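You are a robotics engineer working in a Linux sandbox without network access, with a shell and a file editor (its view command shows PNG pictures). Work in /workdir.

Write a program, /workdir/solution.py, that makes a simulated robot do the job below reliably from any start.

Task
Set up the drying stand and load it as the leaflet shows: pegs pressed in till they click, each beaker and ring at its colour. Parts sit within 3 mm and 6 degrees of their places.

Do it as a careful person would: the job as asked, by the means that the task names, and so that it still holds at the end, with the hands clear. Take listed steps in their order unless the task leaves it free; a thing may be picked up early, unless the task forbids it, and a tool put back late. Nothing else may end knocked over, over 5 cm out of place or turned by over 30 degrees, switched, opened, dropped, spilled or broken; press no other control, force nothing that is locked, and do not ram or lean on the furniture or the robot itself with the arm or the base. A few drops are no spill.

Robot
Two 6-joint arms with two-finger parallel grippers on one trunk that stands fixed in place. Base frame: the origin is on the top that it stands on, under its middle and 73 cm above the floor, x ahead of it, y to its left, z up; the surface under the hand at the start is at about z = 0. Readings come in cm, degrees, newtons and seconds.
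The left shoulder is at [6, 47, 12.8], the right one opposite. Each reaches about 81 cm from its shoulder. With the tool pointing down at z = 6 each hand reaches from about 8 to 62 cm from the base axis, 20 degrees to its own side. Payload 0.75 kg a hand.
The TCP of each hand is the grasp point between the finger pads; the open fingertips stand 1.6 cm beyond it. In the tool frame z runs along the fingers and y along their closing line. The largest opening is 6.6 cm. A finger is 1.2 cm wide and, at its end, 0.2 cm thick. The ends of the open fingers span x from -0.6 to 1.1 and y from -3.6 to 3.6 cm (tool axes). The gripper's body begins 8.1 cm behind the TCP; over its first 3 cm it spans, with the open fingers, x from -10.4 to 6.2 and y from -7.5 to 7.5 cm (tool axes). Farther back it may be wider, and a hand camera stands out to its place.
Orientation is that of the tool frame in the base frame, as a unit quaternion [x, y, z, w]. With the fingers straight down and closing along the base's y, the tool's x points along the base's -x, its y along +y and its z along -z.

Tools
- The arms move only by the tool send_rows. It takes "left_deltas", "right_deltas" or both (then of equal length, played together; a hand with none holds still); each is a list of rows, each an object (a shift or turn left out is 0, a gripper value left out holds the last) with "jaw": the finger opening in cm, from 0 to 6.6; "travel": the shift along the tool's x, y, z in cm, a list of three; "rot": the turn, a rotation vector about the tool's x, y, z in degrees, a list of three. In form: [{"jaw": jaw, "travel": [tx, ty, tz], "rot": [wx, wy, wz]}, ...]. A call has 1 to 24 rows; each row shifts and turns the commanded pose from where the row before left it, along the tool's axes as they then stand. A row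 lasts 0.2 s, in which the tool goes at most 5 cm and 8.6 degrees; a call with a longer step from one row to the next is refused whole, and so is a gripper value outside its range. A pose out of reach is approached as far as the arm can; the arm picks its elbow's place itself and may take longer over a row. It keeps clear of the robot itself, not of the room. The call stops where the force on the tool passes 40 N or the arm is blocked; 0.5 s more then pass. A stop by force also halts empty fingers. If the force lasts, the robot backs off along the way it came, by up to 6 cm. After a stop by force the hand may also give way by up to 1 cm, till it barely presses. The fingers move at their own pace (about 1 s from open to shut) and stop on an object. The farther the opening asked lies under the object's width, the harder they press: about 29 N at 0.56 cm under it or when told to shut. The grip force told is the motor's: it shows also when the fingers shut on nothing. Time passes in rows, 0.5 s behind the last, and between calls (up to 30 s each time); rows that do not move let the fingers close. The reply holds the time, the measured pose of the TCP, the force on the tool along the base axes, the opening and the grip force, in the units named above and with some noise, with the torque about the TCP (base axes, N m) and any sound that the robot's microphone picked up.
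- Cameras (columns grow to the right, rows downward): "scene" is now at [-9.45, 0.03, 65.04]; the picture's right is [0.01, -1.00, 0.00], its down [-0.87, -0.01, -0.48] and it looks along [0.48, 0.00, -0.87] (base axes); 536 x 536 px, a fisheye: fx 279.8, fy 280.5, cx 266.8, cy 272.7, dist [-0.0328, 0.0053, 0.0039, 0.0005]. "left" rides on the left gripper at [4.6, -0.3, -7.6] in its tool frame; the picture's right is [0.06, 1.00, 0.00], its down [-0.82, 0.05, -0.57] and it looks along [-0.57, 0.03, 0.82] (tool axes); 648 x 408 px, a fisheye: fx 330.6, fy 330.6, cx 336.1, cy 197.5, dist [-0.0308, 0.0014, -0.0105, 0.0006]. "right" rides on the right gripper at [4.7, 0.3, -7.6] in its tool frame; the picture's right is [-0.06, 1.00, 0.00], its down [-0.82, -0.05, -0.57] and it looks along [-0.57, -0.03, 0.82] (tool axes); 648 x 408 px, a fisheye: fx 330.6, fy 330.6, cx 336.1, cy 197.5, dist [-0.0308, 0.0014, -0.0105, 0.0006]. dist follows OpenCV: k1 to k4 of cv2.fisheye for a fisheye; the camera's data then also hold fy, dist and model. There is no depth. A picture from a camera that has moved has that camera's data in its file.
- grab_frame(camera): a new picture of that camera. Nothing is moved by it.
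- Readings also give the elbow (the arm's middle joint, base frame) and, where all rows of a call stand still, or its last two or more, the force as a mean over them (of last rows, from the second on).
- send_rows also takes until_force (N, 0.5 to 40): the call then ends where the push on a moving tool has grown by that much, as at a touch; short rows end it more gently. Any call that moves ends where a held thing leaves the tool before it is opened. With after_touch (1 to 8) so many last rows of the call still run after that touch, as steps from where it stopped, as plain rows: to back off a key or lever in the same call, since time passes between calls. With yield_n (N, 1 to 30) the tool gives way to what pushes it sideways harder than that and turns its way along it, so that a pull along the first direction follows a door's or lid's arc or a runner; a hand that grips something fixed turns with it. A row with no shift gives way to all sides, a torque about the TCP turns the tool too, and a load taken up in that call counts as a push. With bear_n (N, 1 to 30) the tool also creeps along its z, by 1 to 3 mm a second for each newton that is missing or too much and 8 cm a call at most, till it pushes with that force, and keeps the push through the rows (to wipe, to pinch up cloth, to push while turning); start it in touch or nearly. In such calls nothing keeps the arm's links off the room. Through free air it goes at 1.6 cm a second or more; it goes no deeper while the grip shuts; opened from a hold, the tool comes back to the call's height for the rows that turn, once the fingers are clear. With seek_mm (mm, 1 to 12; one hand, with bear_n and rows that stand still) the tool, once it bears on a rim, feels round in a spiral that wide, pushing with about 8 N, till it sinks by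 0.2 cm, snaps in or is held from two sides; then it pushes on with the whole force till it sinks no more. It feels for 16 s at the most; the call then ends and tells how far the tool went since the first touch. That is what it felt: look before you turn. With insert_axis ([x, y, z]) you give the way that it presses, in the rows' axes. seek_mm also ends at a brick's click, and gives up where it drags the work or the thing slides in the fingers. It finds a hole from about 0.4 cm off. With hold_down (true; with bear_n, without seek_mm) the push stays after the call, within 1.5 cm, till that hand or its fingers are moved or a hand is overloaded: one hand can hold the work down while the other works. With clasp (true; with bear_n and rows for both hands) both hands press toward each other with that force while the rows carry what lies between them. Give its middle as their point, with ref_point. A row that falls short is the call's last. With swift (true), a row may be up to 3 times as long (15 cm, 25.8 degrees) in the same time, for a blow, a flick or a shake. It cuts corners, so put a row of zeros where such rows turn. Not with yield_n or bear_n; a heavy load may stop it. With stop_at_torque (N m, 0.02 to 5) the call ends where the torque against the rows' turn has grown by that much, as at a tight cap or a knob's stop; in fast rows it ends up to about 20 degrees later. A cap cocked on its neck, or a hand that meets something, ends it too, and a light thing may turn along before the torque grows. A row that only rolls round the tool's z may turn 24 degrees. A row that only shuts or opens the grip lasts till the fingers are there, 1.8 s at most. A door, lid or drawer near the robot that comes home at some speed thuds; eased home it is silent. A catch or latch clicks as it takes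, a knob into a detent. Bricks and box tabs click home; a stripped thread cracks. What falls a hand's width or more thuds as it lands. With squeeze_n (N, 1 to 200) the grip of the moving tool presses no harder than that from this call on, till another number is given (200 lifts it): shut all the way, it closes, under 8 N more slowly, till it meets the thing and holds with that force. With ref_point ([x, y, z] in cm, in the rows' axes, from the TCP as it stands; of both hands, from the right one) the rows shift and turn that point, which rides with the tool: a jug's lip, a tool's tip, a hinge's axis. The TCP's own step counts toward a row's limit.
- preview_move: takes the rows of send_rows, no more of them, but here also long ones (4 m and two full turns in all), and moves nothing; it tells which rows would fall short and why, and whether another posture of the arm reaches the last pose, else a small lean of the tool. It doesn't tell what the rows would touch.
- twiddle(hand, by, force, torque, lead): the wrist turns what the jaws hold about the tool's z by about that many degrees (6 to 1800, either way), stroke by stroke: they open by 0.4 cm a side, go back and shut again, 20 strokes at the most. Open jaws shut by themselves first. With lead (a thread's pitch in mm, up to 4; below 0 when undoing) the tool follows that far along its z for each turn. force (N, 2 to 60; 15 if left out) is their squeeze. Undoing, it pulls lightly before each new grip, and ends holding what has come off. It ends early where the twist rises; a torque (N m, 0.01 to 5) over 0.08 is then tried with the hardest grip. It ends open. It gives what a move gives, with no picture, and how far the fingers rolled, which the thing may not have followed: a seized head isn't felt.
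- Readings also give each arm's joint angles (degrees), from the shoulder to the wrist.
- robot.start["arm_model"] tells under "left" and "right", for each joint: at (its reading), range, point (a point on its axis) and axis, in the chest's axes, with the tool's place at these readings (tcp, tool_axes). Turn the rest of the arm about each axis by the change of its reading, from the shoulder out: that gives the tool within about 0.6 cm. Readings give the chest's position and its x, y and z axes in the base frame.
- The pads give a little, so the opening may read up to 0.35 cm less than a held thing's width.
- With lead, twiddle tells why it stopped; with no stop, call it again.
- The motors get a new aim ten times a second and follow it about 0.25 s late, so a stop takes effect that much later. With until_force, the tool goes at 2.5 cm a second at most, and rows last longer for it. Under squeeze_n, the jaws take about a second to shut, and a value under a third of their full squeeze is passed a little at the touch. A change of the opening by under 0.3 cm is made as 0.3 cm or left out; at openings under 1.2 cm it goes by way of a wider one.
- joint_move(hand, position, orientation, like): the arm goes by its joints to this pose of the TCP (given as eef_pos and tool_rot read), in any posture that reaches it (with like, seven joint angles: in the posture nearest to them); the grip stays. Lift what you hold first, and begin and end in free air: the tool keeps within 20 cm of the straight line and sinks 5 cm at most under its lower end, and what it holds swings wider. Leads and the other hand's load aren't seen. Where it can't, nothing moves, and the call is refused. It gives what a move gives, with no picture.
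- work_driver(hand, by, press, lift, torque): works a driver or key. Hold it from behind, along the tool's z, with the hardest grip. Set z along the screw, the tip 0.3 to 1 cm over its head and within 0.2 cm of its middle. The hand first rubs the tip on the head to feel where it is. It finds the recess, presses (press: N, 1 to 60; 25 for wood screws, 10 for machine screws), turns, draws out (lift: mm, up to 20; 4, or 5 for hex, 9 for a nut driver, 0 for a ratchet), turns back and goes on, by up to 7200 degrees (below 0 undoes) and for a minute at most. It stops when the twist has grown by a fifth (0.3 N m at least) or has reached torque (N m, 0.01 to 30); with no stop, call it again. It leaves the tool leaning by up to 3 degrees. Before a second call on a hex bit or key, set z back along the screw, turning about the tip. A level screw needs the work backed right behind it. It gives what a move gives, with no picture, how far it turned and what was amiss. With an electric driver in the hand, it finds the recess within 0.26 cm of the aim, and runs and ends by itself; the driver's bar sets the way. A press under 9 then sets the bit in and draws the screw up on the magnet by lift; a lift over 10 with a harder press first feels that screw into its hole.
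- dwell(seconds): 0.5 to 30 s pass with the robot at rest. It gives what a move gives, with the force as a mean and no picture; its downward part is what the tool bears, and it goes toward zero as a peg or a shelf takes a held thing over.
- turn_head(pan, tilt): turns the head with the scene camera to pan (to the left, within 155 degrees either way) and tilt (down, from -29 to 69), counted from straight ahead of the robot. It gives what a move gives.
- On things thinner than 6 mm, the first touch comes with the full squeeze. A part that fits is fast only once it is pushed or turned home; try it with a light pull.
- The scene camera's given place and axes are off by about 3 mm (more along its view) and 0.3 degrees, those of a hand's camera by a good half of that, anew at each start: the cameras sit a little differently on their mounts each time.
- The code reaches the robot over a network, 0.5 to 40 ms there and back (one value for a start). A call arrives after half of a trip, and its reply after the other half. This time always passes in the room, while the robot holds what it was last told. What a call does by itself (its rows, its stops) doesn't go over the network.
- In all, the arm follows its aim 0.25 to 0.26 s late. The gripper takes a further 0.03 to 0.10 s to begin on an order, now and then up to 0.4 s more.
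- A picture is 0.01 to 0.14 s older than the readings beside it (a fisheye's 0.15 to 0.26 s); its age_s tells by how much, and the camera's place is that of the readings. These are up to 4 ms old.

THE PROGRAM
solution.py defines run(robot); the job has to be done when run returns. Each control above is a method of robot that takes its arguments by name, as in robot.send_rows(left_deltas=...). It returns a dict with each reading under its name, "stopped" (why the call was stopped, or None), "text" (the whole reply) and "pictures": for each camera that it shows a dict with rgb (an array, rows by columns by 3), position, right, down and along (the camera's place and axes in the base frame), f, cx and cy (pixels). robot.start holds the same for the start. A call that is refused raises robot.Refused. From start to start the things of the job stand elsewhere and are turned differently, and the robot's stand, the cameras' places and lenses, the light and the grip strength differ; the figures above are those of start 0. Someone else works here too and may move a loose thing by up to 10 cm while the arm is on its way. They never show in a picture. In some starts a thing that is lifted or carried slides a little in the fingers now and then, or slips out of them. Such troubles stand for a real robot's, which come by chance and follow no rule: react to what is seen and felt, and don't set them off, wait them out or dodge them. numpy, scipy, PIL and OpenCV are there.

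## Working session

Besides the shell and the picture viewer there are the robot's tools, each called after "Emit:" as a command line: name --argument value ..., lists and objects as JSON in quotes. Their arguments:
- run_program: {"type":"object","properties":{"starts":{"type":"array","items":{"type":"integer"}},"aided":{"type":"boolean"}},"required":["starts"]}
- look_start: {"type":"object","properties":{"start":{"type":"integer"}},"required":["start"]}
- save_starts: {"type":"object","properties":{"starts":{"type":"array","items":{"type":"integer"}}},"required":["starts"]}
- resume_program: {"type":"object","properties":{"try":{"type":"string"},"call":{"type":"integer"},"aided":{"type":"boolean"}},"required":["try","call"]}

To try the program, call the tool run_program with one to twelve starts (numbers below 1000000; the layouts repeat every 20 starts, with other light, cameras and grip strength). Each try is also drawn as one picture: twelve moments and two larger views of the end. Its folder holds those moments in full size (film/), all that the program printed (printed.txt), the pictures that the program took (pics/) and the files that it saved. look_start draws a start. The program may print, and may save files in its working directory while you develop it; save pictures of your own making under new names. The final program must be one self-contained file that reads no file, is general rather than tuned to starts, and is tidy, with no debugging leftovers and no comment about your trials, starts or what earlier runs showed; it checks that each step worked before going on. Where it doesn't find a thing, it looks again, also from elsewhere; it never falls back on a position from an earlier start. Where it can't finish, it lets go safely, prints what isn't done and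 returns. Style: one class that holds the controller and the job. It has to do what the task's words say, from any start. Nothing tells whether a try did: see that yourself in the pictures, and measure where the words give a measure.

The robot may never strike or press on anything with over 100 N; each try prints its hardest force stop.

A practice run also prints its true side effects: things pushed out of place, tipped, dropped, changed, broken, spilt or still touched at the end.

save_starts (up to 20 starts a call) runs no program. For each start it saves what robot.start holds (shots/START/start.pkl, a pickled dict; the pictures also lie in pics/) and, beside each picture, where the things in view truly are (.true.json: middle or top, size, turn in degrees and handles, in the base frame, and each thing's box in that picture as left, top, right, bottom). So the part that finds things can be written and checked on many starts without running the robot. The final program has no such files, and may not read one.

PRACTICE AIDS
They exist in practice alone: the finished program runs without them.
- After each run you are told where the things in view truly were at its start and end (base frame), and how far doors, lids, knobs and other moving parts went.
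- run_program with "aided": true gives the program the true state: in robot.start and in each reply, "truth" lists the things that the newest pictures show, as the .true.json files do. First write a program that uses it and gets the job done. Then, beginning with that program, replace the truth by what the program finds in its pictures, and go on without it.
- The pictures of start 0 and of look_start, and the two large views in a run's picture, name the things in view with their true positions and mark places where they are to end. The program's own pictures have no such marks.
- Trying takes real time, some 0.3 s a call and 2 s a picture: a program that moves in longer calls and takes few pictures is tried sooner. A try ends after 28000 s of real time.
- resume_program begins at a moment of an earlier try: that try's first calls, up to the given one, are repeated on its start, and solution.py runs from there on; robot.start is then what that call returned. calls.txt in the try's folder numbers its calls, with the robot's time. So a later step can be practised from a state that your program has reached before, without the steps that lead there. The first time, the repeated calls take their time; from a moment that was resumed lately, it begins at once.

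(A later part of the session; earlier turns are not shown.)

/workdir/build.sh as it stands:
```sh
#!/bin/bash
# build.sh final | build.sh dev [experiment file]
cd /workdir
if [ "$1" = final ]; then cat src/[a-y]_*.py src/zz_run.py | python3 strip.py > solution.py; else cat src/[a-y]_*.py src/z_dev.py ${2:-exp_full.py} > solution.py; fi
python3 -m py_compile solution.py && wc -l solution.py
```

```bash
cd /workdir && cp -r src src_v7 && ./build.sh final && sed -n 1,330p solution.py
```

```text
1379 solution.py
"""Sets up the drying stand and loads it as its leaflet shows.

Lengths are in cm, poses are 4 x 4 matrices, angles in radians unless named as degrees.
The scene camera finds things roughly. Each arm is then calibrated on pictures of the empty
stand, and its hand camera measures every part before the grasp, in the fingers and in its place.
"""
from types import SimpleNamespace

import cv2
import numpy as np
from scipy.spatial.transform import Rotation

HANDS = ('left', 'right')
UP = np.array([0.0, 0.0, 1.0])

# The stand, in its own frame: x runs toward the brush cup, y to the left of that.
SLAB_TOP = 2.0
COLUMNS = {'pink': -10.2, 'yellow': -2.6, 'blue': 5.0}
LONG_ROW, SHORT_ROW = 3.2, -3.8
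CUP, CUP_HEIGHT = (11.3, 0.0), 3.4
PEG_LIFT = 0.15  # of a clicked peg's collar over the slab

# The leaflet's steps in their order: the kind of part and its places, by colour.
STEPS = [(kind, {colour: (x, row) for colour, x in COLUMNS.items()})
         for kind, row in (('long peg', LONG_ROW), ('short peg', SHORT_ROW), ('beaker', LONG_ROW), ('ring', SHORT_ROW))]
STEPS.append(('brush', {'green': CUP}))

# The peg tray's sockets, in its own frame: three long pegs, three short pegs and the brush.
SOCKETS = [(x, y, 2.1) for y in (6.0, 0.0) for x in (-6.5, 0.0, 6.5)] + [(0.0, -7.0, 0.7)]

# The parts are solids of revolution: (radius, height over the seat) along the outline.
PIN = [(0.3, -1.3), (0.41, -1.19), (0.41, 0.0)]
PROFILES = {
    'long peg': PIN + [(1.9, 0.0), (1.9, 0.12), (0.6, 1.75), (0.6, 6.27), (0.45, 6.58)],
    'short peg': PIN + [(1.45, 0.0), (1.45, 0.12), (0.6, 1.25), (0.6, 3.9), (0.45, 4.2)],
    'beaker': [(2.61, 0.0), (2.16, 7.68), (2.05, 7.8)],
    'ring': [(2.19, 0.0), (2.19, 1.6)],
    'brush': [(0.48, 0.0), (0.6, 0.12), (0.6, 7.2), (0.3, 7.85), (1.05, 8.3), (1.05, 12.2)],
}
RING_BORE = 1.81

# Typical colours (RGB). Only ratios are used, so the light's strength doesn't matter.
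COLOURS = {
    'table': (176, 176, 155), 'stone': (120, 138, 154), 'hole': (35, 40, 45), 'tray': (157, 175, 187),
    'white': (182, 200, 210), 'teal': (52, 115, 122), 'green': (55, 146, 88), 'pink': (180, 120, 150),
    'yellow': (170, 165, 52), 'blue': (43, 88, 170), 'plain': None,
}
SHADED_WHITE = (120, 124, 122)
TONES = list(COLOURS)
LOG_COLOURS = np.log([rgb or (1, 1, 1) for rgb in COLOURS.values()])
PLAIN = TONES.index('plain')

# A finger by cross-sections: (z, least x, greatest x, inner face, outer face); y counts from the pad.
FINGER = np.array([(1.55, -0.25, 0.85, 0.0, 0.2), (0.0, -0.55, 1.15, 0.0, 1.0), (-3.5, -1.4, 2.45, 0.3, 2.5),
                   (-5.5, -1.9, 3.2, 0.5, 2.8), (-7.5, -1.9, 3.2, 0.5, 2.8)])

PAD = np.array([0.3, 0.0, 0.0])  # the middle of the pads, in the tool frame
CAMERA = np.array([4.6, 0.0, -7.6])
FULL_OPENING = 6.6
RETREAT = np.array([1.5, 0.0, -6.0])  # from a grasp to where the hand camera sees the whole part

# How each kind is handled. heights: of the grasp over the seat; all but the first are for a fallen part.
# depth: of that point along the fingers. width: there. opening: to come and go with. squeeze: N.
# tilts: of the fingers against the part's axis, in degrees, the liked one first. entry: how high over
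# its place the part meets the peg, hole or cup. guided: the height from which the hole or cup leads it.
# slack: how far beside its place it may be seen to sit (the cup itself keeps the brush near enough).
PEG_GRASP = dict(depth=0.2, width=1.2, opening=3.6, squeeze=200, entry=1.3, guided=0.6, slack=0.3,
                 tilts=(0, 10, 20, 30, 40, 50))
GRASPS = {
    'long peg': dict(PEG_GRASP, heights=(3.7, 4.7, 5.7)),
    'short peg': dict(PEG_GRASP, heights=(2.8, 3.5)),
    'beaker': dict(heights=(6.5, 5.0, 3.5), depth=0.8, width=4.5, opening=6.2, squeeze=12, entry=6.5, slack=0.15,
                   tilts=(10, 0, 20, 30, 40, 50)),
    'ring': dict(heights=(1.3, 1.6), depth=0.9, width=4.5, opening=5.8, squeeze=8, entry=4.1, slack=0.15,
                 tilts=(10, 0, 20, 30, 40)),
    'brush': dict(heights=(5.3, 6.3, 3.5, 2.0), depth=0.3, width=1.2, opening=3.6, squeeze=200, entry=3.4, guided=2.4,
                  slack=0.7, tilts=(40, 45, 35, 50, 30)),
}
ON_ITS_SIDE = dict(depth=1.0, tilts=(60, 70, 50, 80, 90, 105, 120, -60, -70, -50, -80, -90, -105))

# Where the brush feels for the cup's mouth: away from the hand camera, and to the left of that.
MOUTH_OFFSETS = [(0, 0), (0.25, 0), (-0.25, 0), (0, 0.25), (0, -0.25)]

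# Views for calibrating: place along the stand, distance, swing about the upright and tilt (degrees).
CALIBRATION_VIEWS = [(0, 26, 0, 10), (-3, 22, 45, 0), (-2, 21, 90, 20), (-6, 19, 30, 30), (2, 24, 0, 40),
                     (3, 20, -45, 20), (-3, 22, -90, 0), (-5, 18, -30, 0)]

# Doubt about a pose before it is fitted to a picture: shifts and turns in the thing's own axes.
ON_LEVEL = (1.0, 1.0, 0.03, 0.002, 0.002, 0.1)
STANDING = (1.0, 1.0, 0.25, 0.03, 0.03, 0.001)
FALLEN = (0.8, 0.5, 0.8, 0.15, 0.25, 0.001)
NEAR_LEVEL = (0.4, 0.4, 0.15, 0.006, 0.006, 0.02)
IN_HAND = (0.2, 0.2, 0.15, 0.04, 0.04, 0.001)
NO_FIT = SimpleNamespace(pose=None, share=0.0, count=0, size=0)
WIDE = (16, 12, 8, 5, 3, 2)  # pixels to seek edges within, round by round, from a rough start
NARROW = (4, 3, 2)

# Friction lets each joint rest this far to either side of its command.
PLAY = np.radians([0.2, 0.7, 0.25, 0.2, 0.2, 0.25])

STIFFNESS = np.array([45.0, 265.0, 230.0, 75.0, 40.0, 10.0]) * 100  # of the joints, N cm a radian
FRICTION, CREEP_LIMIT, PRESS_STEP, PRESS_LIMIT = 4.0, 6.5, 3.0, 32.0  # N

# Spread of an arm's errors: joint offsets, joint sag, camera mount (shift, turn), base (shift, turn).
ERROR_SPREAD = np.r_[np.radians([3, 3, 3, 4, 3, 4]), np.radians([0.01, 1, 1, 1, 1, 0.01]) / 50,
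                     [0.2] * 3, np.radians([0.2] * 3), 0.9, 0.9, 0.5, np.radians([0.4, 0.4, 0.01])]


# ---------------------------------------------------------------- poses

def pose(shift=(0, 0, 0), turn=(0, 0, 0)):
    """Pose, or a batch of poses, from shifts and rotation vectors."""
    shift, turn = np.broadcast_arrays(np.asarray(shift, float), np.asarray(turn, float))
    T = np.zeros(shift.shape[:-1] + (4, 4))
    T[..., :3, :3] = Rotation.from_rotvec(turn.reshape(-1, 3).copy()).as_matrix().reshape(shift.shape + (3,))
    T[..., :3, 3], T[..., 3, 3] = shift, 1
    return T


def twist(T):
    """Shift and rotation vector of a pose, or of a batch of poses."""
    turn = Rotation.from_matrix(T[..., :3, :3].reshape(-1, 3, 3)).as_rotvec()
    return np.concatenate([T[..., :3, 3], turn.reshape(T.shape[:-2] + (3,))], -1)


def carry(T, points):
    """Points of a frame, in the frame that its pose T is given in."""
    return points @ np.swapaxes(T[..., :3, :3], -1, -2) + T[..., None, :3, 3]


def unit(v):
    return v / np.maximum(np.linalg.norm(v, axis=-1, keepdims=True), 1e-9)


def pose_grid(centre, radius, step, yaws=(0.0,)):
    """Upright poses round a point, at each of the headings."""
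    offsets = np.arange(-(radius // step), radius // step + 1) * step
    x, y, yaw = (a.ravel() for a in np.meshgrid(offsets, offsets, yaws))
    inside = np.hypot(x, y) <= radius
    return pose(np.c_[x, y, 0 * x][inside] + centre, np.outer(yaw[inside], UP))


def leaning(degrees):
    """Poses of a tool that points down and leans toward +x, its camera trailing."""
    return pose(turn=np.multiply.outer(np.pi - np.radians(degrees), (0, 1, 0)))


def heading(T):
    return np.arctan2(T[1, 0], T[0, 0])


def raised(T, height):
    return pose(height * UP) @ T


def lean(T):
    """Angle of a pose's z axis from the upright, in degrees."""
    return np.degrees(np.arccos(np.clip(T[2, 2], -1, 1)))


def fallen(T):
    return lean(T) > 15


def apart(A, B):
    return np.linalg.norm(A[:3, 3] - B[:3, 3])


def nearer_hand(point):
    return 'left' if point[1] > 0 else 'right'


# ---------------------------------------------------------------- the arm's chain

def chain(arm, q):
    """Tool pose, joint points and joint axes of the nominal arm, for one set of angles or many."""
    joints = pose(turn=(q - arm.rest)[..., None] * arm.axes)
    joints[..., :3, 3] = arm.points - (joints[..., :3, :3] @ arm.points[..., None])[..., 0]
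    for i in range(1, 6):
        joints[..., i, :, :] = joints[..., i - 1, :, :] @ joints[..., i, :, :]
    points = (joints[..., :3, :3] @ arm.points[..., None])[..., 0] + joints[..., :3, 3]
    return joints[..., 5, :, :] @ arm.rest_tool, points, (joints[..., :3, :3] @ arm.axes[..., None])[..., 0]


def true_chain(arm, q, errors=None):
    """As chain, but for the arm as it truly stands at the readings q."""
    errors = arm.errors if errors is None else errors
    tool, points, axes = chain(arm, q)
    load = (tool[..., :3, 3] - 10 * tool[..., :3, 2])[..., None, :]
    levers = (np.cross(load - points, -UP) * axes).sum(-1)
    tool, points, axes = chain(arm, q + errors[..., :6] + errors[..., 6:12] * levers)
    base = pose(arm.points[0] + errors[..., 18:21], errors[..., 21:24]) @ pose(-arm.points[0])
    return base @ tool, carry(base, points), axes @ np.swapaxes(base[..., :3, :3], -1, -2)


def jacobian(point, points, axes):
    """Shift of a point that rides with the tool, and the tool's turn, per joint."""
    return np.swapaxes(np.concatenate([np.cross(axes, point[..., None, :] - points), axes], -1), -1, -2)


def solve_joints(arm, goals, model=true_chain, seed=None):
    """Joint readings that bring the tool to the goal poses, and whether each is reached."""
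    if seed is None:
        away = goals[..., :3, 3] - 20 * goals[..., :3, 2] - arm.points[0]
        q = np.broadcast_to(np.radians([0, 20, 80, 0, 80, 0]), goals.shape[:-2] + (6,)).copy()
        q[..., 0] = np.arctan2(away[..., 1], away[..., 0]) * arm.axes[0, 2]
        roll = np.swapaxes(chain(arm, q)[0], -1, -2)[..., :3, :3] @ goals[..., :3, :3]
        q[..., 5] = np.arctan2(roll[..., 1, 0] - roll[..., 0, 1], roll[..., 0, 0] + roll[..., 1, 1]) * arm.roll_sense
    else:
        q = np.broadcast_to(seed, goals.shape[:-2] + (6,)).copy()
    for _ in range(15):
        tool, points, axes = model(arm, q)
        miss = twist(goals @ np.linalg.inv(tool))
        miss[..., :3] = goals[..., :3, 3] - tool[..., :3, 3]
        reached = np.abs(miss * [1, 1, 1, 20, 20, 20]).max(-1) < 0.003
        if reached.all():
            break
        step = np.linalg.solve(jacobian(tool[..., :3, 3], points, axes), miss[..., None])[..., 0]
        q += step / np.maximum(1, np.abs(step).max(-1, keepdims=True) / 0.35)
        q[..., 2], q[..., 4] = np.maximum(q[..., 2], np.radians(16)), np.maximum(q[..., 4], np.radians(3))
    return q, reached


def strain(arm, q, reached, give=0):
    """A cost for postures near the arm's limits, endless beyond them; elbow and wrist may stretch by give degrees more."""
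    lowest = np.maximum(arm.limits[:, 0], np.radians([-180, -180, 22 - give, -120, 12 - give, -180]))
    room = np.degrees(np.minimum(q - lowest, arm.limits[:, 1] - q)).min(-1)
    return np.where(reached & (room > 3), np.maximum(1 - room / 20, 0) ** 2 * 4, np.inf)


# ---------------------------------------------------------------- models of the things

def circle(radius, z, x=0.0, y=0.0, count=36):
    a = np.arange(count) * 2 * np.pi / count
    return np.c_[x + radius * np.cos(a), y + radius * np.sin(a), np.full(count, z)]


def box(xs, ys, zs):
    return np.array([(x, y, z) for x in xs for y in ys for z in zs], float)


def tube(x, y, z, height):
    """The outside of a cup that the brush stands in."""
    return np.vstack([circle(1.05, z, x, y), circle(1.05, z + height, x, y)])


def probes(tone, points, sign=1, normals=0.0):
    """Rows of point, normal, tone and sign: where a tone is to be seen (1) or not to be seen (-1)."""
    return np.c_[points, points * 0 + normals, np.tile([TONES.index(tone), sign], (len(points), 1))]


def lattice(xs, ys, z):
    return box(xs, ys, [z])


def border(x, y, z):
    """Points along the sides of a level rectangle of that half length and half width."""
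    along = np.linspace(-0.85, 0.85, 7)
    return np.vstack([lattice(along * x, [-y, y], z), lattice([-x, x], along * y, z)])


def make_thing(name, pieces, probe_sets, decks=(), **more):
    """pieces: convex bodies (tone, points), lowest first. decks: level boxes that parts can rest on."""
    return SimpleNamespace(name=name, pieces=[(TONES.index(tone), points) for tone, points in pieces], pose=None,
                           probes=np.vstack(probe_sets), decks=decks, done=False, confirmed=False,
                           **{'kind': name, 'tone': None, 'flatten': 0, **more})


def make_stand():
    slab = box((-14.5, 14.5), (-7, 7), (0, SLAB_TOP))
    pieces = [('plain', slab), ('stone', slab[slab[:, 2] > 0])]
    probe_sets, along = [], np.linspace(SHORT_ROW + 1.2, LONG_ROW - 1.2, 5)
    for colour, x in COLUMNS.items():
        pieces.append((colour, box((x - 0.6, x + 0.6), (SHORT_ROW + 0.48, LONG_ROW - 0.46), [SLAB_TOP])))
        pieces += [('hole', circle(0.485, SLAB_TOP, x, y)) for y in (LONG_ROW, SHORT_ROW)]
        probe_sets += [probes(colour, lattice([x], along, SLAB_TOP)),
                       probes(colour, lattice([x - 1.8, x + 1.8], along[::2], SLAB_TOP), -1)]
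    pieces.append(('plain', tube(*CUP, SLAB_TOP, CUP_HEIGHT)))
    return make_thing('stand', pieces, probe_sets, [slab])


def tray_decks(x, y):
    """The floor and the four rims of a tray of that half length and half width."""
    rims = [box((-x, x), (side * y, side * (y - 0.4)), (0, 1.5)) for side in (-1, 1)]
    rims += [box((side * x, side * (x - 0.4)), (-y, y), (0, 1.5)) for side in (-1, 1)]
    return [box((-x, x), (-y, y), (0, 0.7)), *rims]


def make_peg_tray():
    block = box((-9.2, 9.2), (-2.7, 8.7), (0, 2.1))
    probe_sets = [probes('teal', border(9.7, 9.7, 1)), probes('teal', border(11.5, 11.5, 1), -1),
                  probes('teal', box((-6.5, 0, 6.5), (0, 6), (2.6, 3.6)), -1),
                  probes('green', box([0], [-7], (5, 6, 7, 8)))]
    pieces = [('teal', box((-10.5, 10.5), (-10.5, 10.5), (0, 1.4))), ('teal', block), ('plain', tube(*SOCKETS[-1], 2.8))]
    return make_thing('peg tray', pieces, probe_sets, [*tray_decks(10.5, 10.5), block])


def make_beaker_tray():
    probe_sets = [probes('table', border(12.7, 10.7, 0)), probes('table', border(10.5, 8.5, 1), -1)]
    return make_thing('beaker tray', [('tray', box((-11.5, 11.5), (-9.5, 9.5), (0, 1.5)))], probe_sets,
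                      tray_decks(11.5, 9.5))


def grasps_for(kind, T):
    """How a part may be taken at a pose, the liked way first; by graze, the fingertips may seem to reach into things."""
    grasp = GRASPS[kind]
    if not fallen(T):
        return [SimpleNamespace(**grasp, height=grasp['heights'][0], graze=0)]
    grasp = {**grasp, **({} if kind == 'ring' else ON_ITS_SIDE), 'opening': min(grasp['opening'], grasp['width'] + 1.3)}
    return [SimpleNamespace(**grasp, height=height, graze=2.2) for height in grasp['heights']]


def make_part(kind, tone):
    profile = np.array(PROFILES[kind])
    pieces, probe_sets = [], []
    for (r0, z0), (r1, z1) in zip(profile, profile[1:]):
        if z1 == z0:
            continue
        plain = z1 <= 0 or (kind == 'brush' and z1 > 8)
        pieces.append(('plain' if plain else tone, np.vstack([circle(r0, z0), circle(r1, z1)])))
        for t in [] if plain else np.linspace(0, 1, int((z1 - z0) / 1.3) + 3)[1:-1]:
            r, z = r0 + t * (r1 - r0), z0 + t * (z1 - z0)
            probe_sets += [probes(tone, circle(max(r - 0.3, 0.1), z, count=int(2 + 4 * r))),
                           probes(tone, circle(r + 0.6, z, count=12), -1, circle(1, 0, count=12))]
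    radius, top = profile[-1]
    if kind == 'ring':
        probe_sets += [probes(tone, circle(0.6, 0.8, count=6), -1), probes(tone, circle(radius + 0.8, 0.8, count=12), -1)]
    else:
        for r, z, side in ((radius, top, 1), (profile[:, 0].max(), 0, -1)):
            outward = unit(circle(1, side, count=12))
```

```bash
cd /workdir && sed -n 330,620p solution.py
```

```text
            outward = unit(circle(1, side, count=12))
            probe_sets.append(probes(tone, circle(r, z, count=12) + 0.7 * outward, -1, outward))
    if kind == 'brush':
        probe_sets += [probes(ground, np.outer(np.linspace(9, 11.5, 12), UP), -1) for ground in ('table', 'teal')]
    name = kind if tone in ('white', 'green') else f'{tone} {kind}'
    return make_thing(name, pieces, probe_sets, kind=kind, tone=tone, profile=profile, grasp=grasps_for(kind, pose())[0],
                      flatten={'white': 0, 'green': -0.8}.get(tone, 0.7), place=None, clicked=False)


def finger_sections(opening, heights):
    """Corners of the two fingers' cross-sections at the given z: finger, section, corner, coordinate."""
    x0, x1, inner, outer = (np.interp(heights, FINGER[::-1, 0], column) for column in FINGER[::-1, 1:].T)
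    corners = [(x0, inner), (x1, inner), (x1 - 0.3 * (outer - inner), outer), (x0, outer)]
    return np.array([np.stack([np.c_[x, side * (opening / 2 + y), heights] for x, y in corners], 1) for side in (-1, 1)])


def gripper_points(opening):
    """Points all over the hand, in the tool frame, for telling how clear it stays of things."""
    corners = finger_sections(opening, np.linspace(1.55, -7.5, 16))
    sides = (corners + np.roll(corners, 1, 2)) / 2
    rail = box(np.linspace(-1.3, 2.7, 4), np.linspace(-7.5, 7.5, 13), (-7.6, -10))
    camera = box((3.6, 4.8, 6.2), (-1.1, 0, 1.1), (-7.3, -9.4))
    bracket = box(np.linspace(-11, -2.5, 7), np.linspace(-2.4, 2.4, 4), (-9.2, -13.7))
    wrist = [circle(4.2, z, count=14) for z in (-11.5, -14, -17, -21)]
    return np.vstack([corners.reshape(-1, 3), sides.reshape(-1, 3), rail, camera, bracket, *wrist])


def body_points(part):
    """Points all over a part, in its own frame."""
    heights = np.arange(part.profile[0, 1], part.profile[-1, 1], 1.0)
    between = np.c_[np.interp(heights, part.profile[:, 1], part.profile[:, 0]), heights]
    return np.vstack([circle(r, z, count=12) for r, z in np.vstack([part.profile, between])])


def lying(part):
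    """A part's pose on its side, on its widest rim and its head, with its middle over the origin."""
    radii, heights = part.profile.T
    widest = np.argmax(radii)
    beyond = heights > heights[widest] + 0.5
    droop = np.arctan(((radii[widest] - radii[beyond]) / (heights[beyond] - heights[widest])).min())
    if part.kind == 'brush':
        droop = -np.arctan((radii[widest] - radii[0]) / heights[widest])
    T = pose(turn=(np.pi / 2 + droop, 0, 0)) @ pose(-heights[-1] / 2 * UP)
    return raised(T, -carry(T, body_points(part))[:, 2].min())


def tumbled(part):
    """Poses of a fallen part, first lying flat, then leaning on something, with its lowest point at the origin."""
    pitches = np.radians((0, -25, -50 if part.kind == 'ring' else 25))
    poses = pose(turn=np.outer(pitches, (1, 0, 0))) @ lying(part)
    points = carry(poses, body_points(part))
    return pose(-points[np.arange(len(poses)), points[..., 2].argmin(1)]) @ poses


def columns(part):
    """Upright cylinders (x, y, radius, top) that cover a part as it stands or lies."""
    rims = carry(part.pose, body_points(part)).reshape(-1, 12, 3)
    rims = rims[:len(part.profile)] if abs(part.pose[2, 2]) > 0.98 else rims
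    middles = rims.mean(1)
    return np.c_[middles[:, :2], np.linalg.norm(rims[:, 0] - middles, axis=1), rims[..., 2].max(1)]


def deck_gap(T, deck, points):
    """How far points lie beside a level box of the thing at pose T; below 0 inside."""
    local = carry(np.linalg.inv(T), points)[..., :2]
    return np.maximum(deck[:, :2].min(0) - local, local - deck[:, :2].max(0)).max(-1)


# ---------------------------------------------------------------- pictures

def project(view, points):
    """Pixels of points of the base frame, through the view's fisheye."""
    local = (points - view.pose[:3, 3]) @ view.pose[:3, :3]
    off_axis = np.hypot(local[..., 0], local[..., 1])
    angle = np.arctan2(off_axis, local[..., 2])
    bent = angle * np.polyval(np.r_[view.dist[::-1], 1], np.minimum(angle, 1.2) ** 2)
    return view.centre + view.focal * local[..., :2] * (bent / np.maximum(off_axis, 1e-9))[..., None]


def pixel(image, uv, outside=0):
    """Values of an image at pixels."""
    u, v = np.rint(uv[..., 0]).astype(int), np.rint(uv[..., 1]).astype(int)
    inside = (u >= 0) & (v >= 0) & (u < image.shape[1]) & (v < image.shape[0])
    return np.where(inside, image[v * inside, u * inside], outside)


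def outline(view, points):
    """Points along the outline of a convex body, about five pixels apart, with pixels and outward normals."""
    rays = unit(points - view.pose[:3, 3])
    middle = unit(rays.mean(0))
    across = unit(np.cross(view.pose[:3, 1], middle))
    flat = rays @ np.c_[across, np.cross(middle, across)] / np.maximum(rays @ middle, 1e-3)[:, None]
    corners = cv2.convexHull((flat * 1000).astype(np.float32), returnPoints=False)[:, 0]
    corners = np.r_[corners, corners[0]]
    way = np.r_[0, np.cumsum(np.linalg.norm(np.diff(rays[corners], axis=0), axis=1))] * view.focal[0]
    count = max(12, int(way[-1] / 5))
    at = (np.arange(count)[:, None] + [0.5, 0.4, 0.6]) * way[-1] / count
    spots = np.stack([np.interp(at, way, column) for column in points[corners].T], -1)
    uv = project(view, spots)
    tangent = unit(uv[:, 2] - uv[:, 1])
    return spots[:, 0], uv[:, 0], np.c_[tangent[:, 1], -tangent[:, 0]]


def fill(image, uv, value):
    cv2.fillPoly(image, [np.rint(uv * 8).astype(np.int32)], value, shift=3)
    return image


def paint(view, thing, T, tones):
    """Paints a thing's tones into an image; returns its outlines as (tone, points, pixels, normals)."""
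    behind = tones.copy()
    lines = [(tone, *outline(view, carry(T, points))) for tone, points in thing.pieces]
    for tone, _, uv, _ in lines:
        fill(tones, uv, tone)
    if thing.kind == 'ring':
        rims = [outline(view, carry(T, circle(RING_BORE, z))) for z in thing.profile[:, 1]]
        bore = np.logical_and(*(fill(np.zeros_like(tones), uv, 1) for _, uv, _ in rims))
        tones[bore] = behind[bore]
        lines += [(lines[0][0], points, uv, -normals) for points, uv, normals in rims]
    return lines


def find_edges(image, uv, normals, contrast, reach, flatten):
    """Offset along each normal of the best edge of the expected contrast, and its strength (1: as expected).

    flatten is the share of light and shade that is taken out first; below 0, it undoes the picture's gamma."""
    steps = np.arange(-reach - 2, reach + 2.01, 0.5)
    lines = uv[:, None] + steps[:, None] * normals[:, None]
    profile = sum(cv2.remap(image, (lines + side * normals[:, None, ::-1] * [-1, 1]).astype(np.float32), None,
                            cv2.INTER_LINEAR, borderMode=cv2.BORDER_REPLICATE) for side in (-1, 0, 1)) / 3
    shade = profile.mean(2, keepdims=True) + 8
    profile = profile * (shade.mean(1, keepdims=True) / shade) ** flatten
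    level = (profile / (profile.mean(1, keepdims=True) + 8) * contrast[:, None]).sum(2)
    drop = (level[:, :-6] + level[:, 1:-5] + level[:, 2:-4] - level[:, 4:-2] - level[:, 5:-1] - level[:, 6:]) / 3
    steps = steps[3:-3]
    best = np.argmax((drop * np.exp(-0.5 * (steps / (reach + 1)) ** 2))[:, 1:-1], 1) + 1
    before, peak, after = (drop[np.arange(len(best)), best + k] for k in (-1, 0, 1))
    fraction = np.clip(0.5 * (before - after) / np.minimum(before - 2 * peak + after, -1e-6), -1, 1)
    return steps[best] + 0.5 * fraction, peak


def contrast_between(inner, outer):
    """Weights of the colour channels that give 1 across an edge between these log colours; 0 if they are alike."""
    change = inner - outer
    weights = change - 0.8 * change.mean(1, keepdims=True)
    size = (weights * change).sum(1, keepdims=True)
    return weights / np.where(size > 0.02, size, np.inf)


def match_outline(view, thing, T, backdrop, hidden, reach):
    """The thing's edges that can be seen: points, pixels, normals, and offset and strength of each in the picture."""
    tones = backdrop.copy()
    lines = paint(view, thing, T, tones)
    own = np.concatenate([np.full(len(points), tone) for tone, points, _, _ in lines])
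    points, uv, normals = (np.vstack([line[k] for line in lines]) for k in (1, 2, 3))
    inner, outer = (pixel(tones, uv + side * 1.6 * normals, PLAIN) for side in (-1, 1))
    contrast = contrast_between(LOG_COLOURS[inner], LOG_COLOURS[outer])
    keep = (inner == own) & (inner != PLAIN) & (outer != PLAIN) & contrast.any(1) & ~pixel(hidden, uv, True)
    edges = np.zeros((2, len(keep)))
    if keep.any():
        edges[:, keep] = find_edges(view.image, uv[keep], normals[keep], contrast[keep], reach, thing.flatten)
    shaded = keep & (inner == TONES.index('white')) & (edges[1] < 0.3)
    if shaded.any():
        contrast = contrast_between(np.log(SHADED_WHITE), LOG_COLOURS[outer[shaded]])
        found = find_edges(view.image, uv[shaded], normals[shaded], contrast, reach, 0)
        edges[:, shaded] = np.where(found[1] > np.maximum(edges[1, shaded], 0.3), found, edges[:, shaded])
    return points[keep], uv[keep], normals[keep], *edges[:, keep]


def fit_pose(view, thing, start, spread, backdrop, hidden, reaches):
    """Moves a thing's model onto the picture's edges; spread is the start's doubt in the thing's own axes.

    Gives the pose, the size of the outline in view, the count and share of its points that lie on edges,
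    and the information that the picture holds on the pose."""
    T, prior = start, np.diag(1 / np.square(spread))
    fit = NO_FIT
    for reach in reaches:
        points, uv, normals, offsets, strength = match_outline(view, thing, T, backdrop, hidden, reach)
        if len(points) < 8:
            break
        nudges = T @ pose(1e-3 * np.eye(6, 3), 1e-3 * np.eye(6, 3, -3)) @ np.linalg.inv(T)
        J = ((project(view, carry(nudges, points)) - uv) * normals).sum(-1).T / 1e-3
        strayed, step = twist(np.linalg.inv(start) @ T), np.zeros(6)
        for scale in np.geomspace(reach, max(0.6, reach / 5), 5):
            weights = np.clip(strength / 0.3 - 0.3, 0, 1) / (1 + ((offsets - J @ step) / scale) ** 2) / 1.5 ** 2
            information = J.T @ (J * weights[:, None])
            step = np.linalg.solve(information + prior, J.T @ (weights * offsets) - prior @ strayed)
        T = T @ pose(step[:3], step[3:])
        good = (np.abs(offsets - J @ step) < 1.5) & (strength > 0.15)
        fit = SimpleNamespace(pose=T, share=good.mean(), count=good.sum(), size=len(good), information=information)
    return fit


def merit(fit):
    return fit.share * np.sqrt(fit.count)


def better(fit, *others):
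    """The given fit, unless one of the others is clearly better."""
    best = max(others, key=merit)
    return best if merit(best) > 1.15 * merit(fit) else fit


def tone_map(view, tone):
    """How well each pixel's colour matches a tone, from 0 to 1."""
    if tone not in view.maps:
        logs = np.log(cv2.GaussianBlur(view.image, (0, 0), 0.7) + 10)
        hue, wanted = ((c[..., 0] - c[..., 1] + 0.1) + 1j * (c[..., 1] - c[..., 2] + 0.03)
                       for c in (logs, np.log(np.exp(LOG_COLOURS[tone]) + 10)))
        if TONES[tone] == 'white':
            blue = np.clip(view.image[::4, ::4, 2], 0, 255).astype(np.uint8)
            around = cv2.resize(cv2.medianBlur(blue, 11 if view.camera == 'scene' else 41), logs.shape[1::-1])
            match = (logs[..., 2] - np.log(around + 10.0)) / 0.15, 2.5 - np.abs(hue) / 0.14
        else:
            match = np.abs(hue / wanted) / 0.25 - 1, 2.5 - np.abs(np.angle(hue / wanted)) / 0.22
        view.maps[tone] = np.clip(match[0], 0, 1) * np.clip(match[1], 0, 1)
    return view.maps[tone]


def score_poses(view, rows, poses, hidden):
    """Share of the probes that see their tone where it belongs, less the share that see it elsewhere."""
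    points = carry(poses, rows[:, :3])
    uv = project(view, points)
    facing = (unit(points - view.pose[:3, 3]) * (rows[:, 3:6] @ np.swapaxes(poses[:, :3, :3], 1, 2))).sum(-1)
    weights = np.clip(1.5 - np.abs(facing) / 0.3, 0, 1)
    seen = np.zeros(weights.shape)
    for tone in np.unique(rows[:, 6]).astype(int):
        seen[:, rows[:, 6] == tone] = pixel(tone_map(view, tone), uv[:, rows[:, 6] == tone])
    seen = np.where(pixel(hidden, uv, True), 0.25, seen)
    return sum(sign * (seen * weights)[:, rows[:, 7] == sign].sum(1)
               / np.maximum(weights[:, rows[:, 7] == sign].sum(1), 1e-6) for sign in (1, -1))


def best_poses(view, thing, poses, hidden, count=1):
    """The poses at which a thing's colours match the picture best, no two alike."""
    inside = thing.probes[thing.probes[:, 7] > 0]
    rough = score_poses(view, inside[::max(1, len(inside) // 8)], poses, hidden)
    poses = poses[np.argsort(-rough)[:6000]]
    scores, found = score_poses(view, thing.probes, poses, hidden), []
    while len(found) < count and scores.max() > 0.2:
        best = np.argmax(scores)
        found.append(poses[best])
        scores[np.linalg.norm(poses[:, :3] - poses[best, :3], axis=(1, 2)) < 1.2] = -1
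    return found


# ---------------------------------------------------------------- calibration

def make_arm(model, chest):
    """The six turning joints of an arm, from the robot's own description."""
    used = [i for i, axis in enumerate(model['axis']) if any(axis)]
    rest, limits, points, axes = (np.array(model[key], float)[used] for key in ('at', 'range', 'point', 'axis'))
    tool = pose(np.add(model['tcp'], chest), Rotation.from_matrix(np.transpose(model['tool_axes'])).as_rotvec())
    return SimpleNamespace(used=used, rest=np.radians(rest), limits=np.radians(limits), points=points + chest,
                           axes=unit(axes), rest_tool=tool, roll_sense=np.sign(axes[5] @ tool[:3, 2]),
                           errors=np.zeros(len(ERROR_SPREAD)))


def true_pose(arm, q, read, errors=None):
    """Where something that rides with the tool truly is, if it is read at that pose."""
    return true_chain(arm, q, errors)[0] @ np.linalg.inv(chain(arm, q)[0]) @ read


def true_camera(arm, q, read, errors=None):
    errors = arm.errors if errors is None else errors
    return true_pose(arm, q, read, errors) @ pose(errors[..., 12:15], errors[..., 15:18])


def calibrate(arm, sightings, stand_pose):
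    """Finds the errors of an arm that explain where its hand camera saw the stand.

    Gives how badly each sighting still disagrees, in standard deviations."""
    size, jitter = len(ERROR_SPREAD), np.diag(np.square([0.02] * 3 + [0.0006] * 3))
    errors = np.zeros(size)
    for trust in (1e9, 1e9, 100, 30, 16, 16):
        normal, gradient, misfits = np.diag(ERROR_SPREAD ** -2.0), -errors / ERROR_SPREAD ** 2, []
        for seen in sightings:
            cameras = true_camera(arm, seen.q, seen.read, errors + 1e-5 * np.eye(size + 1, size, -1))
            miss = twist(np.linalg.inv(cameras @ seen.stand) @ stand_pose)
            weight = np.linalg.inv(np.linalg.inv(seen.information + np.eye(6)) + jitter)
            misfits.append(np.sqrt(miss[0] @ weight @ miss[0]))
            weight /= 1 + misfits[-1] ** 2 / trust
            J = (miss[1:] - miss[0]).T / 1e-5
            normal += J.T @ weight @ J
            gradient -= J.T @ weight @ miss[0]
        errors = errors + np.linalg.solve(normal, gradient)
    arm.errors = errors
    return np.array(misfits)


class DryingStand:
```

```bash
cd /workdir && sed -n 620,1000p solution.py
```

```text
class DryingStand:
    """Controller and job. A step that goes amiss raises RuntimeError, and is then tried anew."""

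    def __init__(self, robot):
        self.robot, self.now = robot, robot.start
        self.arms = {hand: make_arm(robot.start['arm_model'][hand], robot.start['chest position']) for hand in HANDS}
        for hand, arm in self.arms.items():
            arm.command, arm.load = self.joints(hand), None
        self.gains = {camera: np.ones(3, np.float32) for camera in ('scene', *HANDS)}
        self.stand, self.peg_tray, self.beaker_tray = make_stand(), make_peg_tray(), make_beaker_tray()
        self.supports = [self.beaker_tray, self.peg_tray, self.stand]
        self.parts = [make_part(kind, 'white' if 'peg' in kind else colour) for kind, places in STEPS for colour in places]
        self.work = self.parts[0]

    # ------------------------------------------------------------ readings

    def joints(self, hand):
        """The joint readings, made finer with the reading of the tool's place."""
        arm = self.arms[hand]
        q = np.radians(self.now[f'{hand}_joint angles'])[arm.used]
        tool, points, axes = chain(arm, q)
        J = jacobian(tool[:3, 3], points, axes)[:3]
        return q + J.T @ np.linalg.solve(J @ J.T + 10 * np.eye(3), self.now[f'{hand}_eef_pos'] - tool[:3, 3])

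    def tool(self, hand):
        """The tool's true pose."""
        return true_chain(self.arms[hand], self.joints(hand))[0]

    def opening(self, hand):
        return self.now[f'{hand}_opening']

    def pressure(self, hand):
        """How hard the tool seems to press down; the joints' friction shows in this."""
        return self.now[f'{hand}_ft_force'][2]

    def holder(self, part):
        return next((hand for hand, arm in self.arms.items() if arm.load is part), None)

    def resting(self):
        """The parts that are in no hand and whose places are known."""
        return [part for part in self.parts if part.pose is not None and not self.holder(part)]

    def call(self, control, **arguments):
        """Uses a control, and notes when the peg at work is heard to snap into its hole or to pop out of it."""
        reply = control(**arguments)
        heard = reply['text'].partition('heard:')[2]
        if 'peg' in self.work.kind and heard:
            self.work.clicked = ('snap' in heard or 'click' in heard or self.work.clicked) and 'pop' not in heard
        return reply

    # ------------------------------------------------------------ moving

    def send(self, hand, commands, jaw=None, pace=1.0, rest=2, steady=False):
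        """Leads the joints' commands through a path."""
        arm, rows = self.arms[hand], []
        for command in commands:
            way = chain(arm, np.linspace(arm.command, command, 9))[0]
            moves = twist(np.linalg.inv(way[:-1]) @ way[1:]).reshape(8, 2, 3)
            count = int(8 * (np.linalg.norm(moves, axis=2).max(0) / [4.5, np.radians(8)]).max() / pace) + 1
            way = chain(arm, np.linspace(arm.command, command, count + 1))[0]
            rows += [{'travel': move[:3].tolist(), 'rot': np.degrees(move[3:]).tolist()}
                     for move in twist(np.linalg.inv(way[:-1]) @ way[1:])]
            arm.command = command
        rows += [{'travel': [0, 0, 0]} for _ in range(rest)]
        if jaw is not None:
            rows[0]['jaw'] = float(jaw)
        for first in range(0, len(rows), 24):
            self.now = self.call(self.robot.send_rows, **{f'{hand}_deltas': rows[first:first + 24]})
            if self.now['stopped']:
                break
        q = self.joints(hand)
        if arm.load:
            arm.load.pose = self.tool(hand) @ arm.hold
        if self.now['stopped']:
            arm.command = q
            raise RuntimeError(self.now['stopped'])
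        if not steady:
            arm.command = q + np.clip(arm.command - q, -PLAY, PLAY)

    def relax(self, hand):
        """Commands the joints to where they are, so that the tool no longer pushes on anything."""
        self.send(hand, [self.joints(hand)])

    def follow(self, hand, path, **options):
        """Moves the joints through a path, leading each by its play in the way that it goes."""
        q, commands = self.joints(hand), []
        lead = self.arms[hand].command - q
        for goal in path:
            lead = np.where(np.abs(goal - q) > PLAY / 2, np.sign(goal - q) * PLAY, lead)
            commands.append(goal + lead)
            q = goal
        self.send(hand, commands, **options)

    def glide(self, hand, goal, pace=0.4):
        """Takes the tool straight to a pose."""
        for _ in range(2):
            start = self.tool(hand)
            way = twist(np.linalg.inv(start) @ goal)
            shares = np.linspace(0, 1, int(np.linalg.norm(way[:3]) / 1.5) + 2)[1:, None]
            line = start @ pose(shares * way[:3], shares * way[3:])
            self.follow(hand, solve_joints(self.arms[hand], line, seed=self.joints(hand))[0], pace=pace)
            if apart(self.tool(hand), goal) < 0.7:
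                return
        if apart(self.tool(hand), goal) > 1.5:
            self.relax(hand)
            raise RuntimeError(f'something is in the way of the {hand} hand')

    def creep(self, hand, point, target, way=-UP):
        """Leads a point of the tool frame along a way to a target, in small steps that steer it onto that line.

        Going one way only keeps the joints' friction steady. Gives how far short and how far aside the point ends."""
        arm, last, push = self.arms[hand], np.inf, 0.0
        for _ in range(50):
            q = self.joints(hand)
            tool, points, axes = true_chain(arm, q)
            miss = target - carry(tool, point)[0]
            gap = miss @ way
            aside = np.linalg.norm(miss - gap * way)
            if gap < last - 0.1:
                last, push = gap, 0.0
            if aside > 1.2:
                self.relax(hand)
                raise RuntimeError(f'the {hand} hand was pushed off its way')
            if gap < (0.15 if aside < 0.08 else 0.06) or push > CREEP_LIMIT:
                break
            J = jacobian(target - miss, points, axes)
            ahead = min(np.clip(0.5 - 3 * aside, 0.1, 0.35), max(gap, 0.12))
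            step = np.linalg.solve(J, np.r_[ahead * way + 0.7 * max(aside - 0.02, 0) * unit(miss - gap * way), 0, 0, 0])
            if abs(step[0]) > PLAY[0] / 4:
                step[0] += np.sign(step[0]) * max(PLAY[0] / 2 - np.sign(step[0]) * (arm.command[0] - q[0]), 0)
            self.send(hand, [arm.command + step], rest=0, steady=True)
            if self.pressure(hand) > FRICTION:
                push += ahead / np.sum((way @ J[:3]) ** 2 / STIFFNESS)
        if gap > 0.25:
            self.relax(hand)
        return gap, aside

    def grip(self, hand, jaw, squeeze=200):
        self.now = self.call(self.robot.send_rows, **{f'{hand}_deltas': [{'jaw': jaw}]}, squeeze_n=squeeze)

    def clearance(self, points, ignore=None, skim=1.0):
        """How far each set of points stays from all that is there; heights over level tops count skim-fold."""
        x, y, z = np.moveaxis(points.astype(np.float32), -1, 0)
        posts = [[(-4, 0, 6, 100)], [(*carry(self.stand.pose, np.r_[CUP, 0])[0, :2], 1.2, SLAB_TOP + CUP_HEIGHT)]]
        posts += [columns(part) for part in self.resting() if part is not ignore]
        gaps = np.minimum(skim * z, 50 + 0.4 * z - x)
        for px, py, radius, top in np.vstack(posts).astype(np.float32):
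            gaps = np.minimum(gaps, np.maximum(np.hypot(x - px, y - py) - radius, z - top))
        low = z < 6
        for support in self.supports:
            for deck in support.decks:
                beside = deck_gap(support.pose, deck, points[low])
                gaps[low] = np.minimum(gaps[low], np.maximum(beside, skim * (z[low] - deck[:, 2].max())))
        return gaps.min(-1)

    def travel(self, hand, goal, jaw=None, margin=1.5):
        """Goes to the joint readings goal, no higher than it takes to pass over everything."""
        arm = self.arms[hand]
        shape = gripper_points(max(self.opening(hand), jaw or 0))[::2]
        if arm.load:
            shape = np.vstack([shape, carry(arm.hold, body_points(arm.load))])
        ends = np.array([self.joints(hand), goal])
        tools = true_chain(arm, ends)[0]
        lowest = carry(tools, shape)[..., 2].min(1)
        reaches = np.linalg.norm((tools[:, :3, 3] - arm.points[0])[:, :2], axis=1)
        for level in np.r_[np.arange(lowest.min(), 22, 1.5), 22]:
            tops = ends - np.outer(np.maximum(level - lowest, 0) / reaches, np.eye(6)[1])
            gaps = self.clearance(carry(true_chain(arm, np.linspace(*tops, 20))[0], shape))
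            if gaps.min() >= min(margin, gaps[0], gaps[-1]) - 0.05 and gaps.min() > 0.6:
                break
        self.follow(hand, [*tops, goal], jaw=jaw)

    def park(self, hand):
        goal = pose((24, 36 * np.sign(self.arms[hand].points[0, 1]), 27), (0, np.pi, 0))
        if apart(self.tool(hand), goal) > 5:
            self.travel(hand, solve_joints(self.arms[hand], goal)[0], margin=3)

    def make_room(self, hand):
        """Takes the other hand out of this one's way."""
        self.park(HANDS[1 - HANDS.index(hand)])

    # ------------------------------------------------------------ looking

    def look(self, camera):
        """Takes a picture; the view holds the camera's true pose and the pixels that it is blind at."""
        picture = self.call(self.robot.grab_frame, camera=camera)['pictures'][camera]
        axes = np.transpose([picture['right'], picture['down'], picture['along']])
        view = SimpleNamespace(camera=camera, image=picture['rgb'] * self.gains[camera], maps={},
                               pose=pose(picture['position'], Rotation.from_matrix(axes).as_rotvec()),
                               focal=np.array([picture['f'], picture['fy']]), dist=np.array(picture['dist']),
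                               centre=np.array([picture['cx'], picture['cy']]))
        blind = np.ones(view.image.shape[:2], np.uint8)
        cv2.circle(blind, view.centre.astype(int).tolist(), int(view.focal[0]), 0, -1)
        if camera in HANDS:
            view.read, view.q, view.tool = view.pose, self.joints(camera), self.tool(camera)
            view.pose = true_camera(self.arms[camera], view.q, view.read)
            for finger in finger_sections(self.opening(camera), FINGER[:, 0]):
                fill(blind, outline(view, carry(view.tool, finger.reshape(-1, 3)))[1], 1)
        view.blind = cv2.dilate(blind, np.ones((9, 9))) > 0
        return view

    def layers(self, view, thing):
        """What lies behind a thing in a view, as tones, and the pixels at which it would be hidden or mistaken."""
        def distance(one):
            if self.holder(one):
                return -5
            return 500 if one.decks or one.pose is None else np.linalg.norm((one.pose - view.pose)[:2, 3])

        backdrop, front = (np.zeros(view.blind.shape, np.uint8) for _ in range(2))
        for other in sorted(self.supports + self.parts, key=distance, reverse=True):
            fixed = other.done and 'peg' in other.kind
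            if other is thing or other.pose is None or (fixed and thing is self.stand):
                continue
            alike = thing.tone and other.tone == thing.tone and not self.holder(thing)
            threaded = fixed and thing.kind == 'ring' and thing.pose is not None and apart(other.pose, thing.pose) < 3
            hides = alike or threaded or distance(other) < distance(thing) - 1.5
            paint(view, other, other.pose, front if hides else backdrop)
        return backdrop, view.blind | (cv2.dilate(front, np.ones((5, 5))) > 0)

    def measure(self, view, thing, spread, poses=None, count=3, reaches=(8, 5, 3, 2)):
        """The best fit of a thing to a view: from its known pose or, if poses are given, the likeliest of them."""
        backdrop, hidden = self.layers(view, thing)
        starts = [thing.pose] if poses is None else best_poses(view, thing, poses, hidden, count)
        fits = [fit_pose(view, thing, start, spread, backdrop, hidden, reaches) for start in starts]
        return max(fits, key=merit, default=NO_FIT)

    def balance(self, view):
        """Takes out a camera's colour cast, by the stand's grey."""
        tones = np.zeros(view.blind.shape, np.uint8)
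        paint(view, self.stand, self.stand.pose, tones)
        greys = view.image[(tones == TONES.index('stone')) & ~view.blind]
        change = np.divide(COLOURS['stone'], np.median(greys, 0)).astype(np.float32)
        self.gains[view.camera] = self.gains[view.camera] * change / change.mean()
        view.image, view.maps = view.image * change / change.mean(), {}

    def height_under(self, points):
        """Height of what things at these points would rest on."""
        heights = np.zeros(len(points))
        for support in self.supports:
            for deck in support.decks:
                heights = np.maximum(heights, deck[:, 2].max() * (deck_gap(support.pose, deck, points) < 0))
        return heights

    def shift(self, thing, T):
        """Gives a thing a new pose, and takes along what rests on it."""
        for part in self.resting() if thing.decks else ():
            if deck_gap(thing.pose, thing.decks[0], part.pose[:3, 3]) < 0:
                part.pose = T @ np.linalg.inv(thing.pose) @ part.pose
        thing.pose = T

    def sight(self, view, thing):
        """Measures a resting thing near where it is thought to be. Gives None if too little of it is in view."""
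        spread = NEAR_LEVEL if thing.decks else FALLEN if fallen(thing.pose) else STANDING
        fit = self.measure(view, thing, spread)
        if fit.size < 20:
            return None
        if fit.share < 0.85:
            poses = None if thing.decks else pose_grid((0, 0, 0), 2.0, 0.15) @ thing.pose
            fit = better(fit, *(self.measure(view, thing, spread, poses, 2, reaches) for reaches in (WIDE[1:], NARROW)))
        if fit.share < 0.55:
            return False
        self.shift(thing, fit.pose)
        return True

    def search(self, view, thing, centre):
        """Seeks a thing all round a point; a part may stand, lie or lean."""
        if thing.decks:
            poses = pose_grid(centre * [1, 1, 0], 13, 0.5, heading(thing.pose) + np.radians(np.arange(-45, 46, 3)))
            fit = self.measure(view, thing, ON_LEVEL, poses, 2, WIDE)
        else:
            upright, turned = pose_grid(centre, 16, 0.3), pose_grid(centre, 16, 0.5, np.radians(np.arange(0, 360, 12)))
            for poses in (upright, turned):
                poses[:, 2, 3] = self.height_under(poses[:, :3, 3])
            fit = better(self.measure(view, thing, STANDING, upright, 5, WIDE[1:]),
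                         better(*(self.measure(view, thing, FALLEN, turned @ way, 4, WIDE[1:]) for way in tumbled(thing))))
        if fit.share < 0.7 or merit(fit) < 3.8:
            return False
        self.shift(thing, fit.pose)
        return True

    def check_hold(self, hand, view):
        """Measures how the part lies in the fingers, where it may have slid or turned."""
        arm = self.arms[hand]
        fit = self.measure(view, arm.load, IN_HAND)
        if fit.share < 0.8:
            slides = box(np.linspace(-1, 1, 9), [0], np.linspace(-1.5, 2.5, 17))[:, None]
            swings = pose(PAD + slides, np.outer(np.radians(np.arange(-40, 41, 4)), (0, 1, 0))).reshape(-1, 4, 4)
            poses = view.tool @ swings @ pose(-PAD) @ arm.hold
            fit = better(fit, self.measure(view, arm.load, IN_HAND, reaches=WIDE),
                         *(self.measure(view, arm.load, IN_HAND, poses, 3, reaches) for reaches in (WIDE[1:], NARROW)))
        arm.doubts += 1
        if fit.share > 0.5 and fit.count > 15:
            arm.load.pose, arm.hold, arm.doubts = fit.pose, np.linalg.inv(view.tool) @ fit.pose, 0
        elif arm.doubts > 1 and fit.share < 0.45:
            self.set_aside(hand)
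            raise RuntimeError(f'the {self.work.name} could not be made out in the fingers')

    def viewpoint(self, hand, target, distance, swing=0, tilt=0, margin=4.0):
        """Joint readings at which the hand camera sees a target well, as near the asked view as can be."""
        arm = self.arms[hand]
        swings, tilts, backs = (a.ravel() for a in np.meshgrid(np.arange(-120, 121, 15), np.arange(-10, 51, 10), (0, 3, 6)))
        bearing = np.arctan2(*(target - arm.points[0])[1::-1])
        goals = (pose(target, np.outer(bearing + np.radians(swings), UP)) @ leaning(tilts)
                 @ pose(np.outer(distance + backs, (0.26, 0, -0.966)) - CAMERA))
        q, reached = solve_joints(arm, goals)
        costs = np.abs(swings - swing) / 30 + np.abs(tilts - tilt) / 10 + backs / 3 + strain(arm, q, reached)
        for best in np.argsort(costs)[:np.isfinite(costs).sum()]:
            if self.clearance(carry(goals[best], gripper_points(FULL_OPENING))) > margin:
                return q[best]
        return None

    def look_from_above(self, hand, target, swing=0, tilt=0):
        """A view of a place and all round it, or None if the hand can't get there."""
        goal = self.viewpoint(hand, target, 26 - tilt / 8, swing, tilt)
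        if goal is None:
            return None
        self.make_room(hand)
        self.travel(hand, goal, jaw=None if self.arms[hand].load else FULL_OPENING, margin=3)
        return self.look(hand)

    def inspect(self, hand, target, swing=0, tilt=0, skip=None):
        """Measures anew all that can be seen from above a place, and seeks what has been moved."""
        view = self.look_from_above(hand, target, swing, tilt)
        for thing in self.supports + self.resting() if view else ():
            before = thing.pose
            if thing is skip or np.linalg.norm((before[:3, 3] - target)[:2]) > 20 or (thing.done and 'peg' in thing.kind):
                continue
            if self.sight(view, thing) is False:
                self.search(view, thing, before[:3, 3])
            thing.done = thing.done and self.misfit(thing) < 2.2
            if thing.done:
                thing.pose = before
        return view

    def find(self, part):
        """Seeks a part that isn't where it was: from above its last place, then farther and farther from that."""
        last = part.pose[:3, 3] * [1, 1, 0]
        spots = box((14, 27, 40), np.arange(-39, 40, 13), [0])
        spots = spots[np.argsort(np.linalg.norm(spots - last, axis=1))]
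        near = [(last, swing, tilt) for swing, tilt in ((0, 0), (0, 30), (70, 20), (-70, 20))]
        for spot, swing, tilt in near + [(spot, 0, 10) for spot in spots]:
            view = self.inspect(nearer_hand(spot), spot + 2 * UP, swing, tilt, skip=part)
            if view and (self.sight(view, part) or self.search(view, part, spot)):
                return True
        part.pose = None
        return False

    # ------------------------------------------------------------ getting ready

    def spot(self, view, thing, poses, count, reaches):
        """Finds a thing in a scene view. Gives its pose, or None."""
        fit = self.measure(view, thing, ON_LEVEL, poses, count, reaches)
        return fit.pose if fit.share > 0.5 else None

    def survey(self):
        """Finds the stand, the trays and the parts with the scene camera."""
        coloured = [part for part in self.parts if part.kind in ('beaker', 'ring')]
        for pan, tilt in ((0, 58), (0, 66), (20, 58), (-20, 58)):
            self.now = self.robot.turn_head(pan=pan, tilt=tilt)
            view = self.look('scene')
            for thing in self.supports + self.parts:
                thing.pose = None
            for support in (self.stand, self.peg_tray):
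                poses = np.vstack([pose_grid((30, y, 0), 20, 1.0, np.radians(np.arange(0, 360, 5))) for y in (-26, 0, 26)])
                support.pose = self.spot(view, support, poses, 1, (4, 2, 2))
                if self.stand.pose is not None:
                    self.balance(view)
            for part in coloured:
                part.pose = self.spot(view, part, pose_grid((32, 0, 0.7), 48, 0.4), 6, (3, 2))
            if all(thing.pose is not None for thing in (self.stand, self.peg_tray, *coloured)):
                break
        else:
            raise RuntimeError('the stand and its parts are not all to be seen')
        for part, socket in zip([part for part in self.parts if part.pose is None], SOCKETS):
            part.pose = self.peg_tray.pose @ pose(socket)
        places = np.array([part.pose[:3, 3] for part in coloured]) * [1, 1, 0]
        long_way = np.linalg.svd(places - places.mean(0))[2][0]
        self.beaker_tray.pose = pose(places.mean(0), np.arctan2(long_way[1], long_way[0]) * UP)
        fit = self.measure(view, self.beaker_tray, ON_LEVEL, reaches=(4, 2, 2))
        if fit.share > 0.5:
            self.beaker_tray.pose = fit.pose
```

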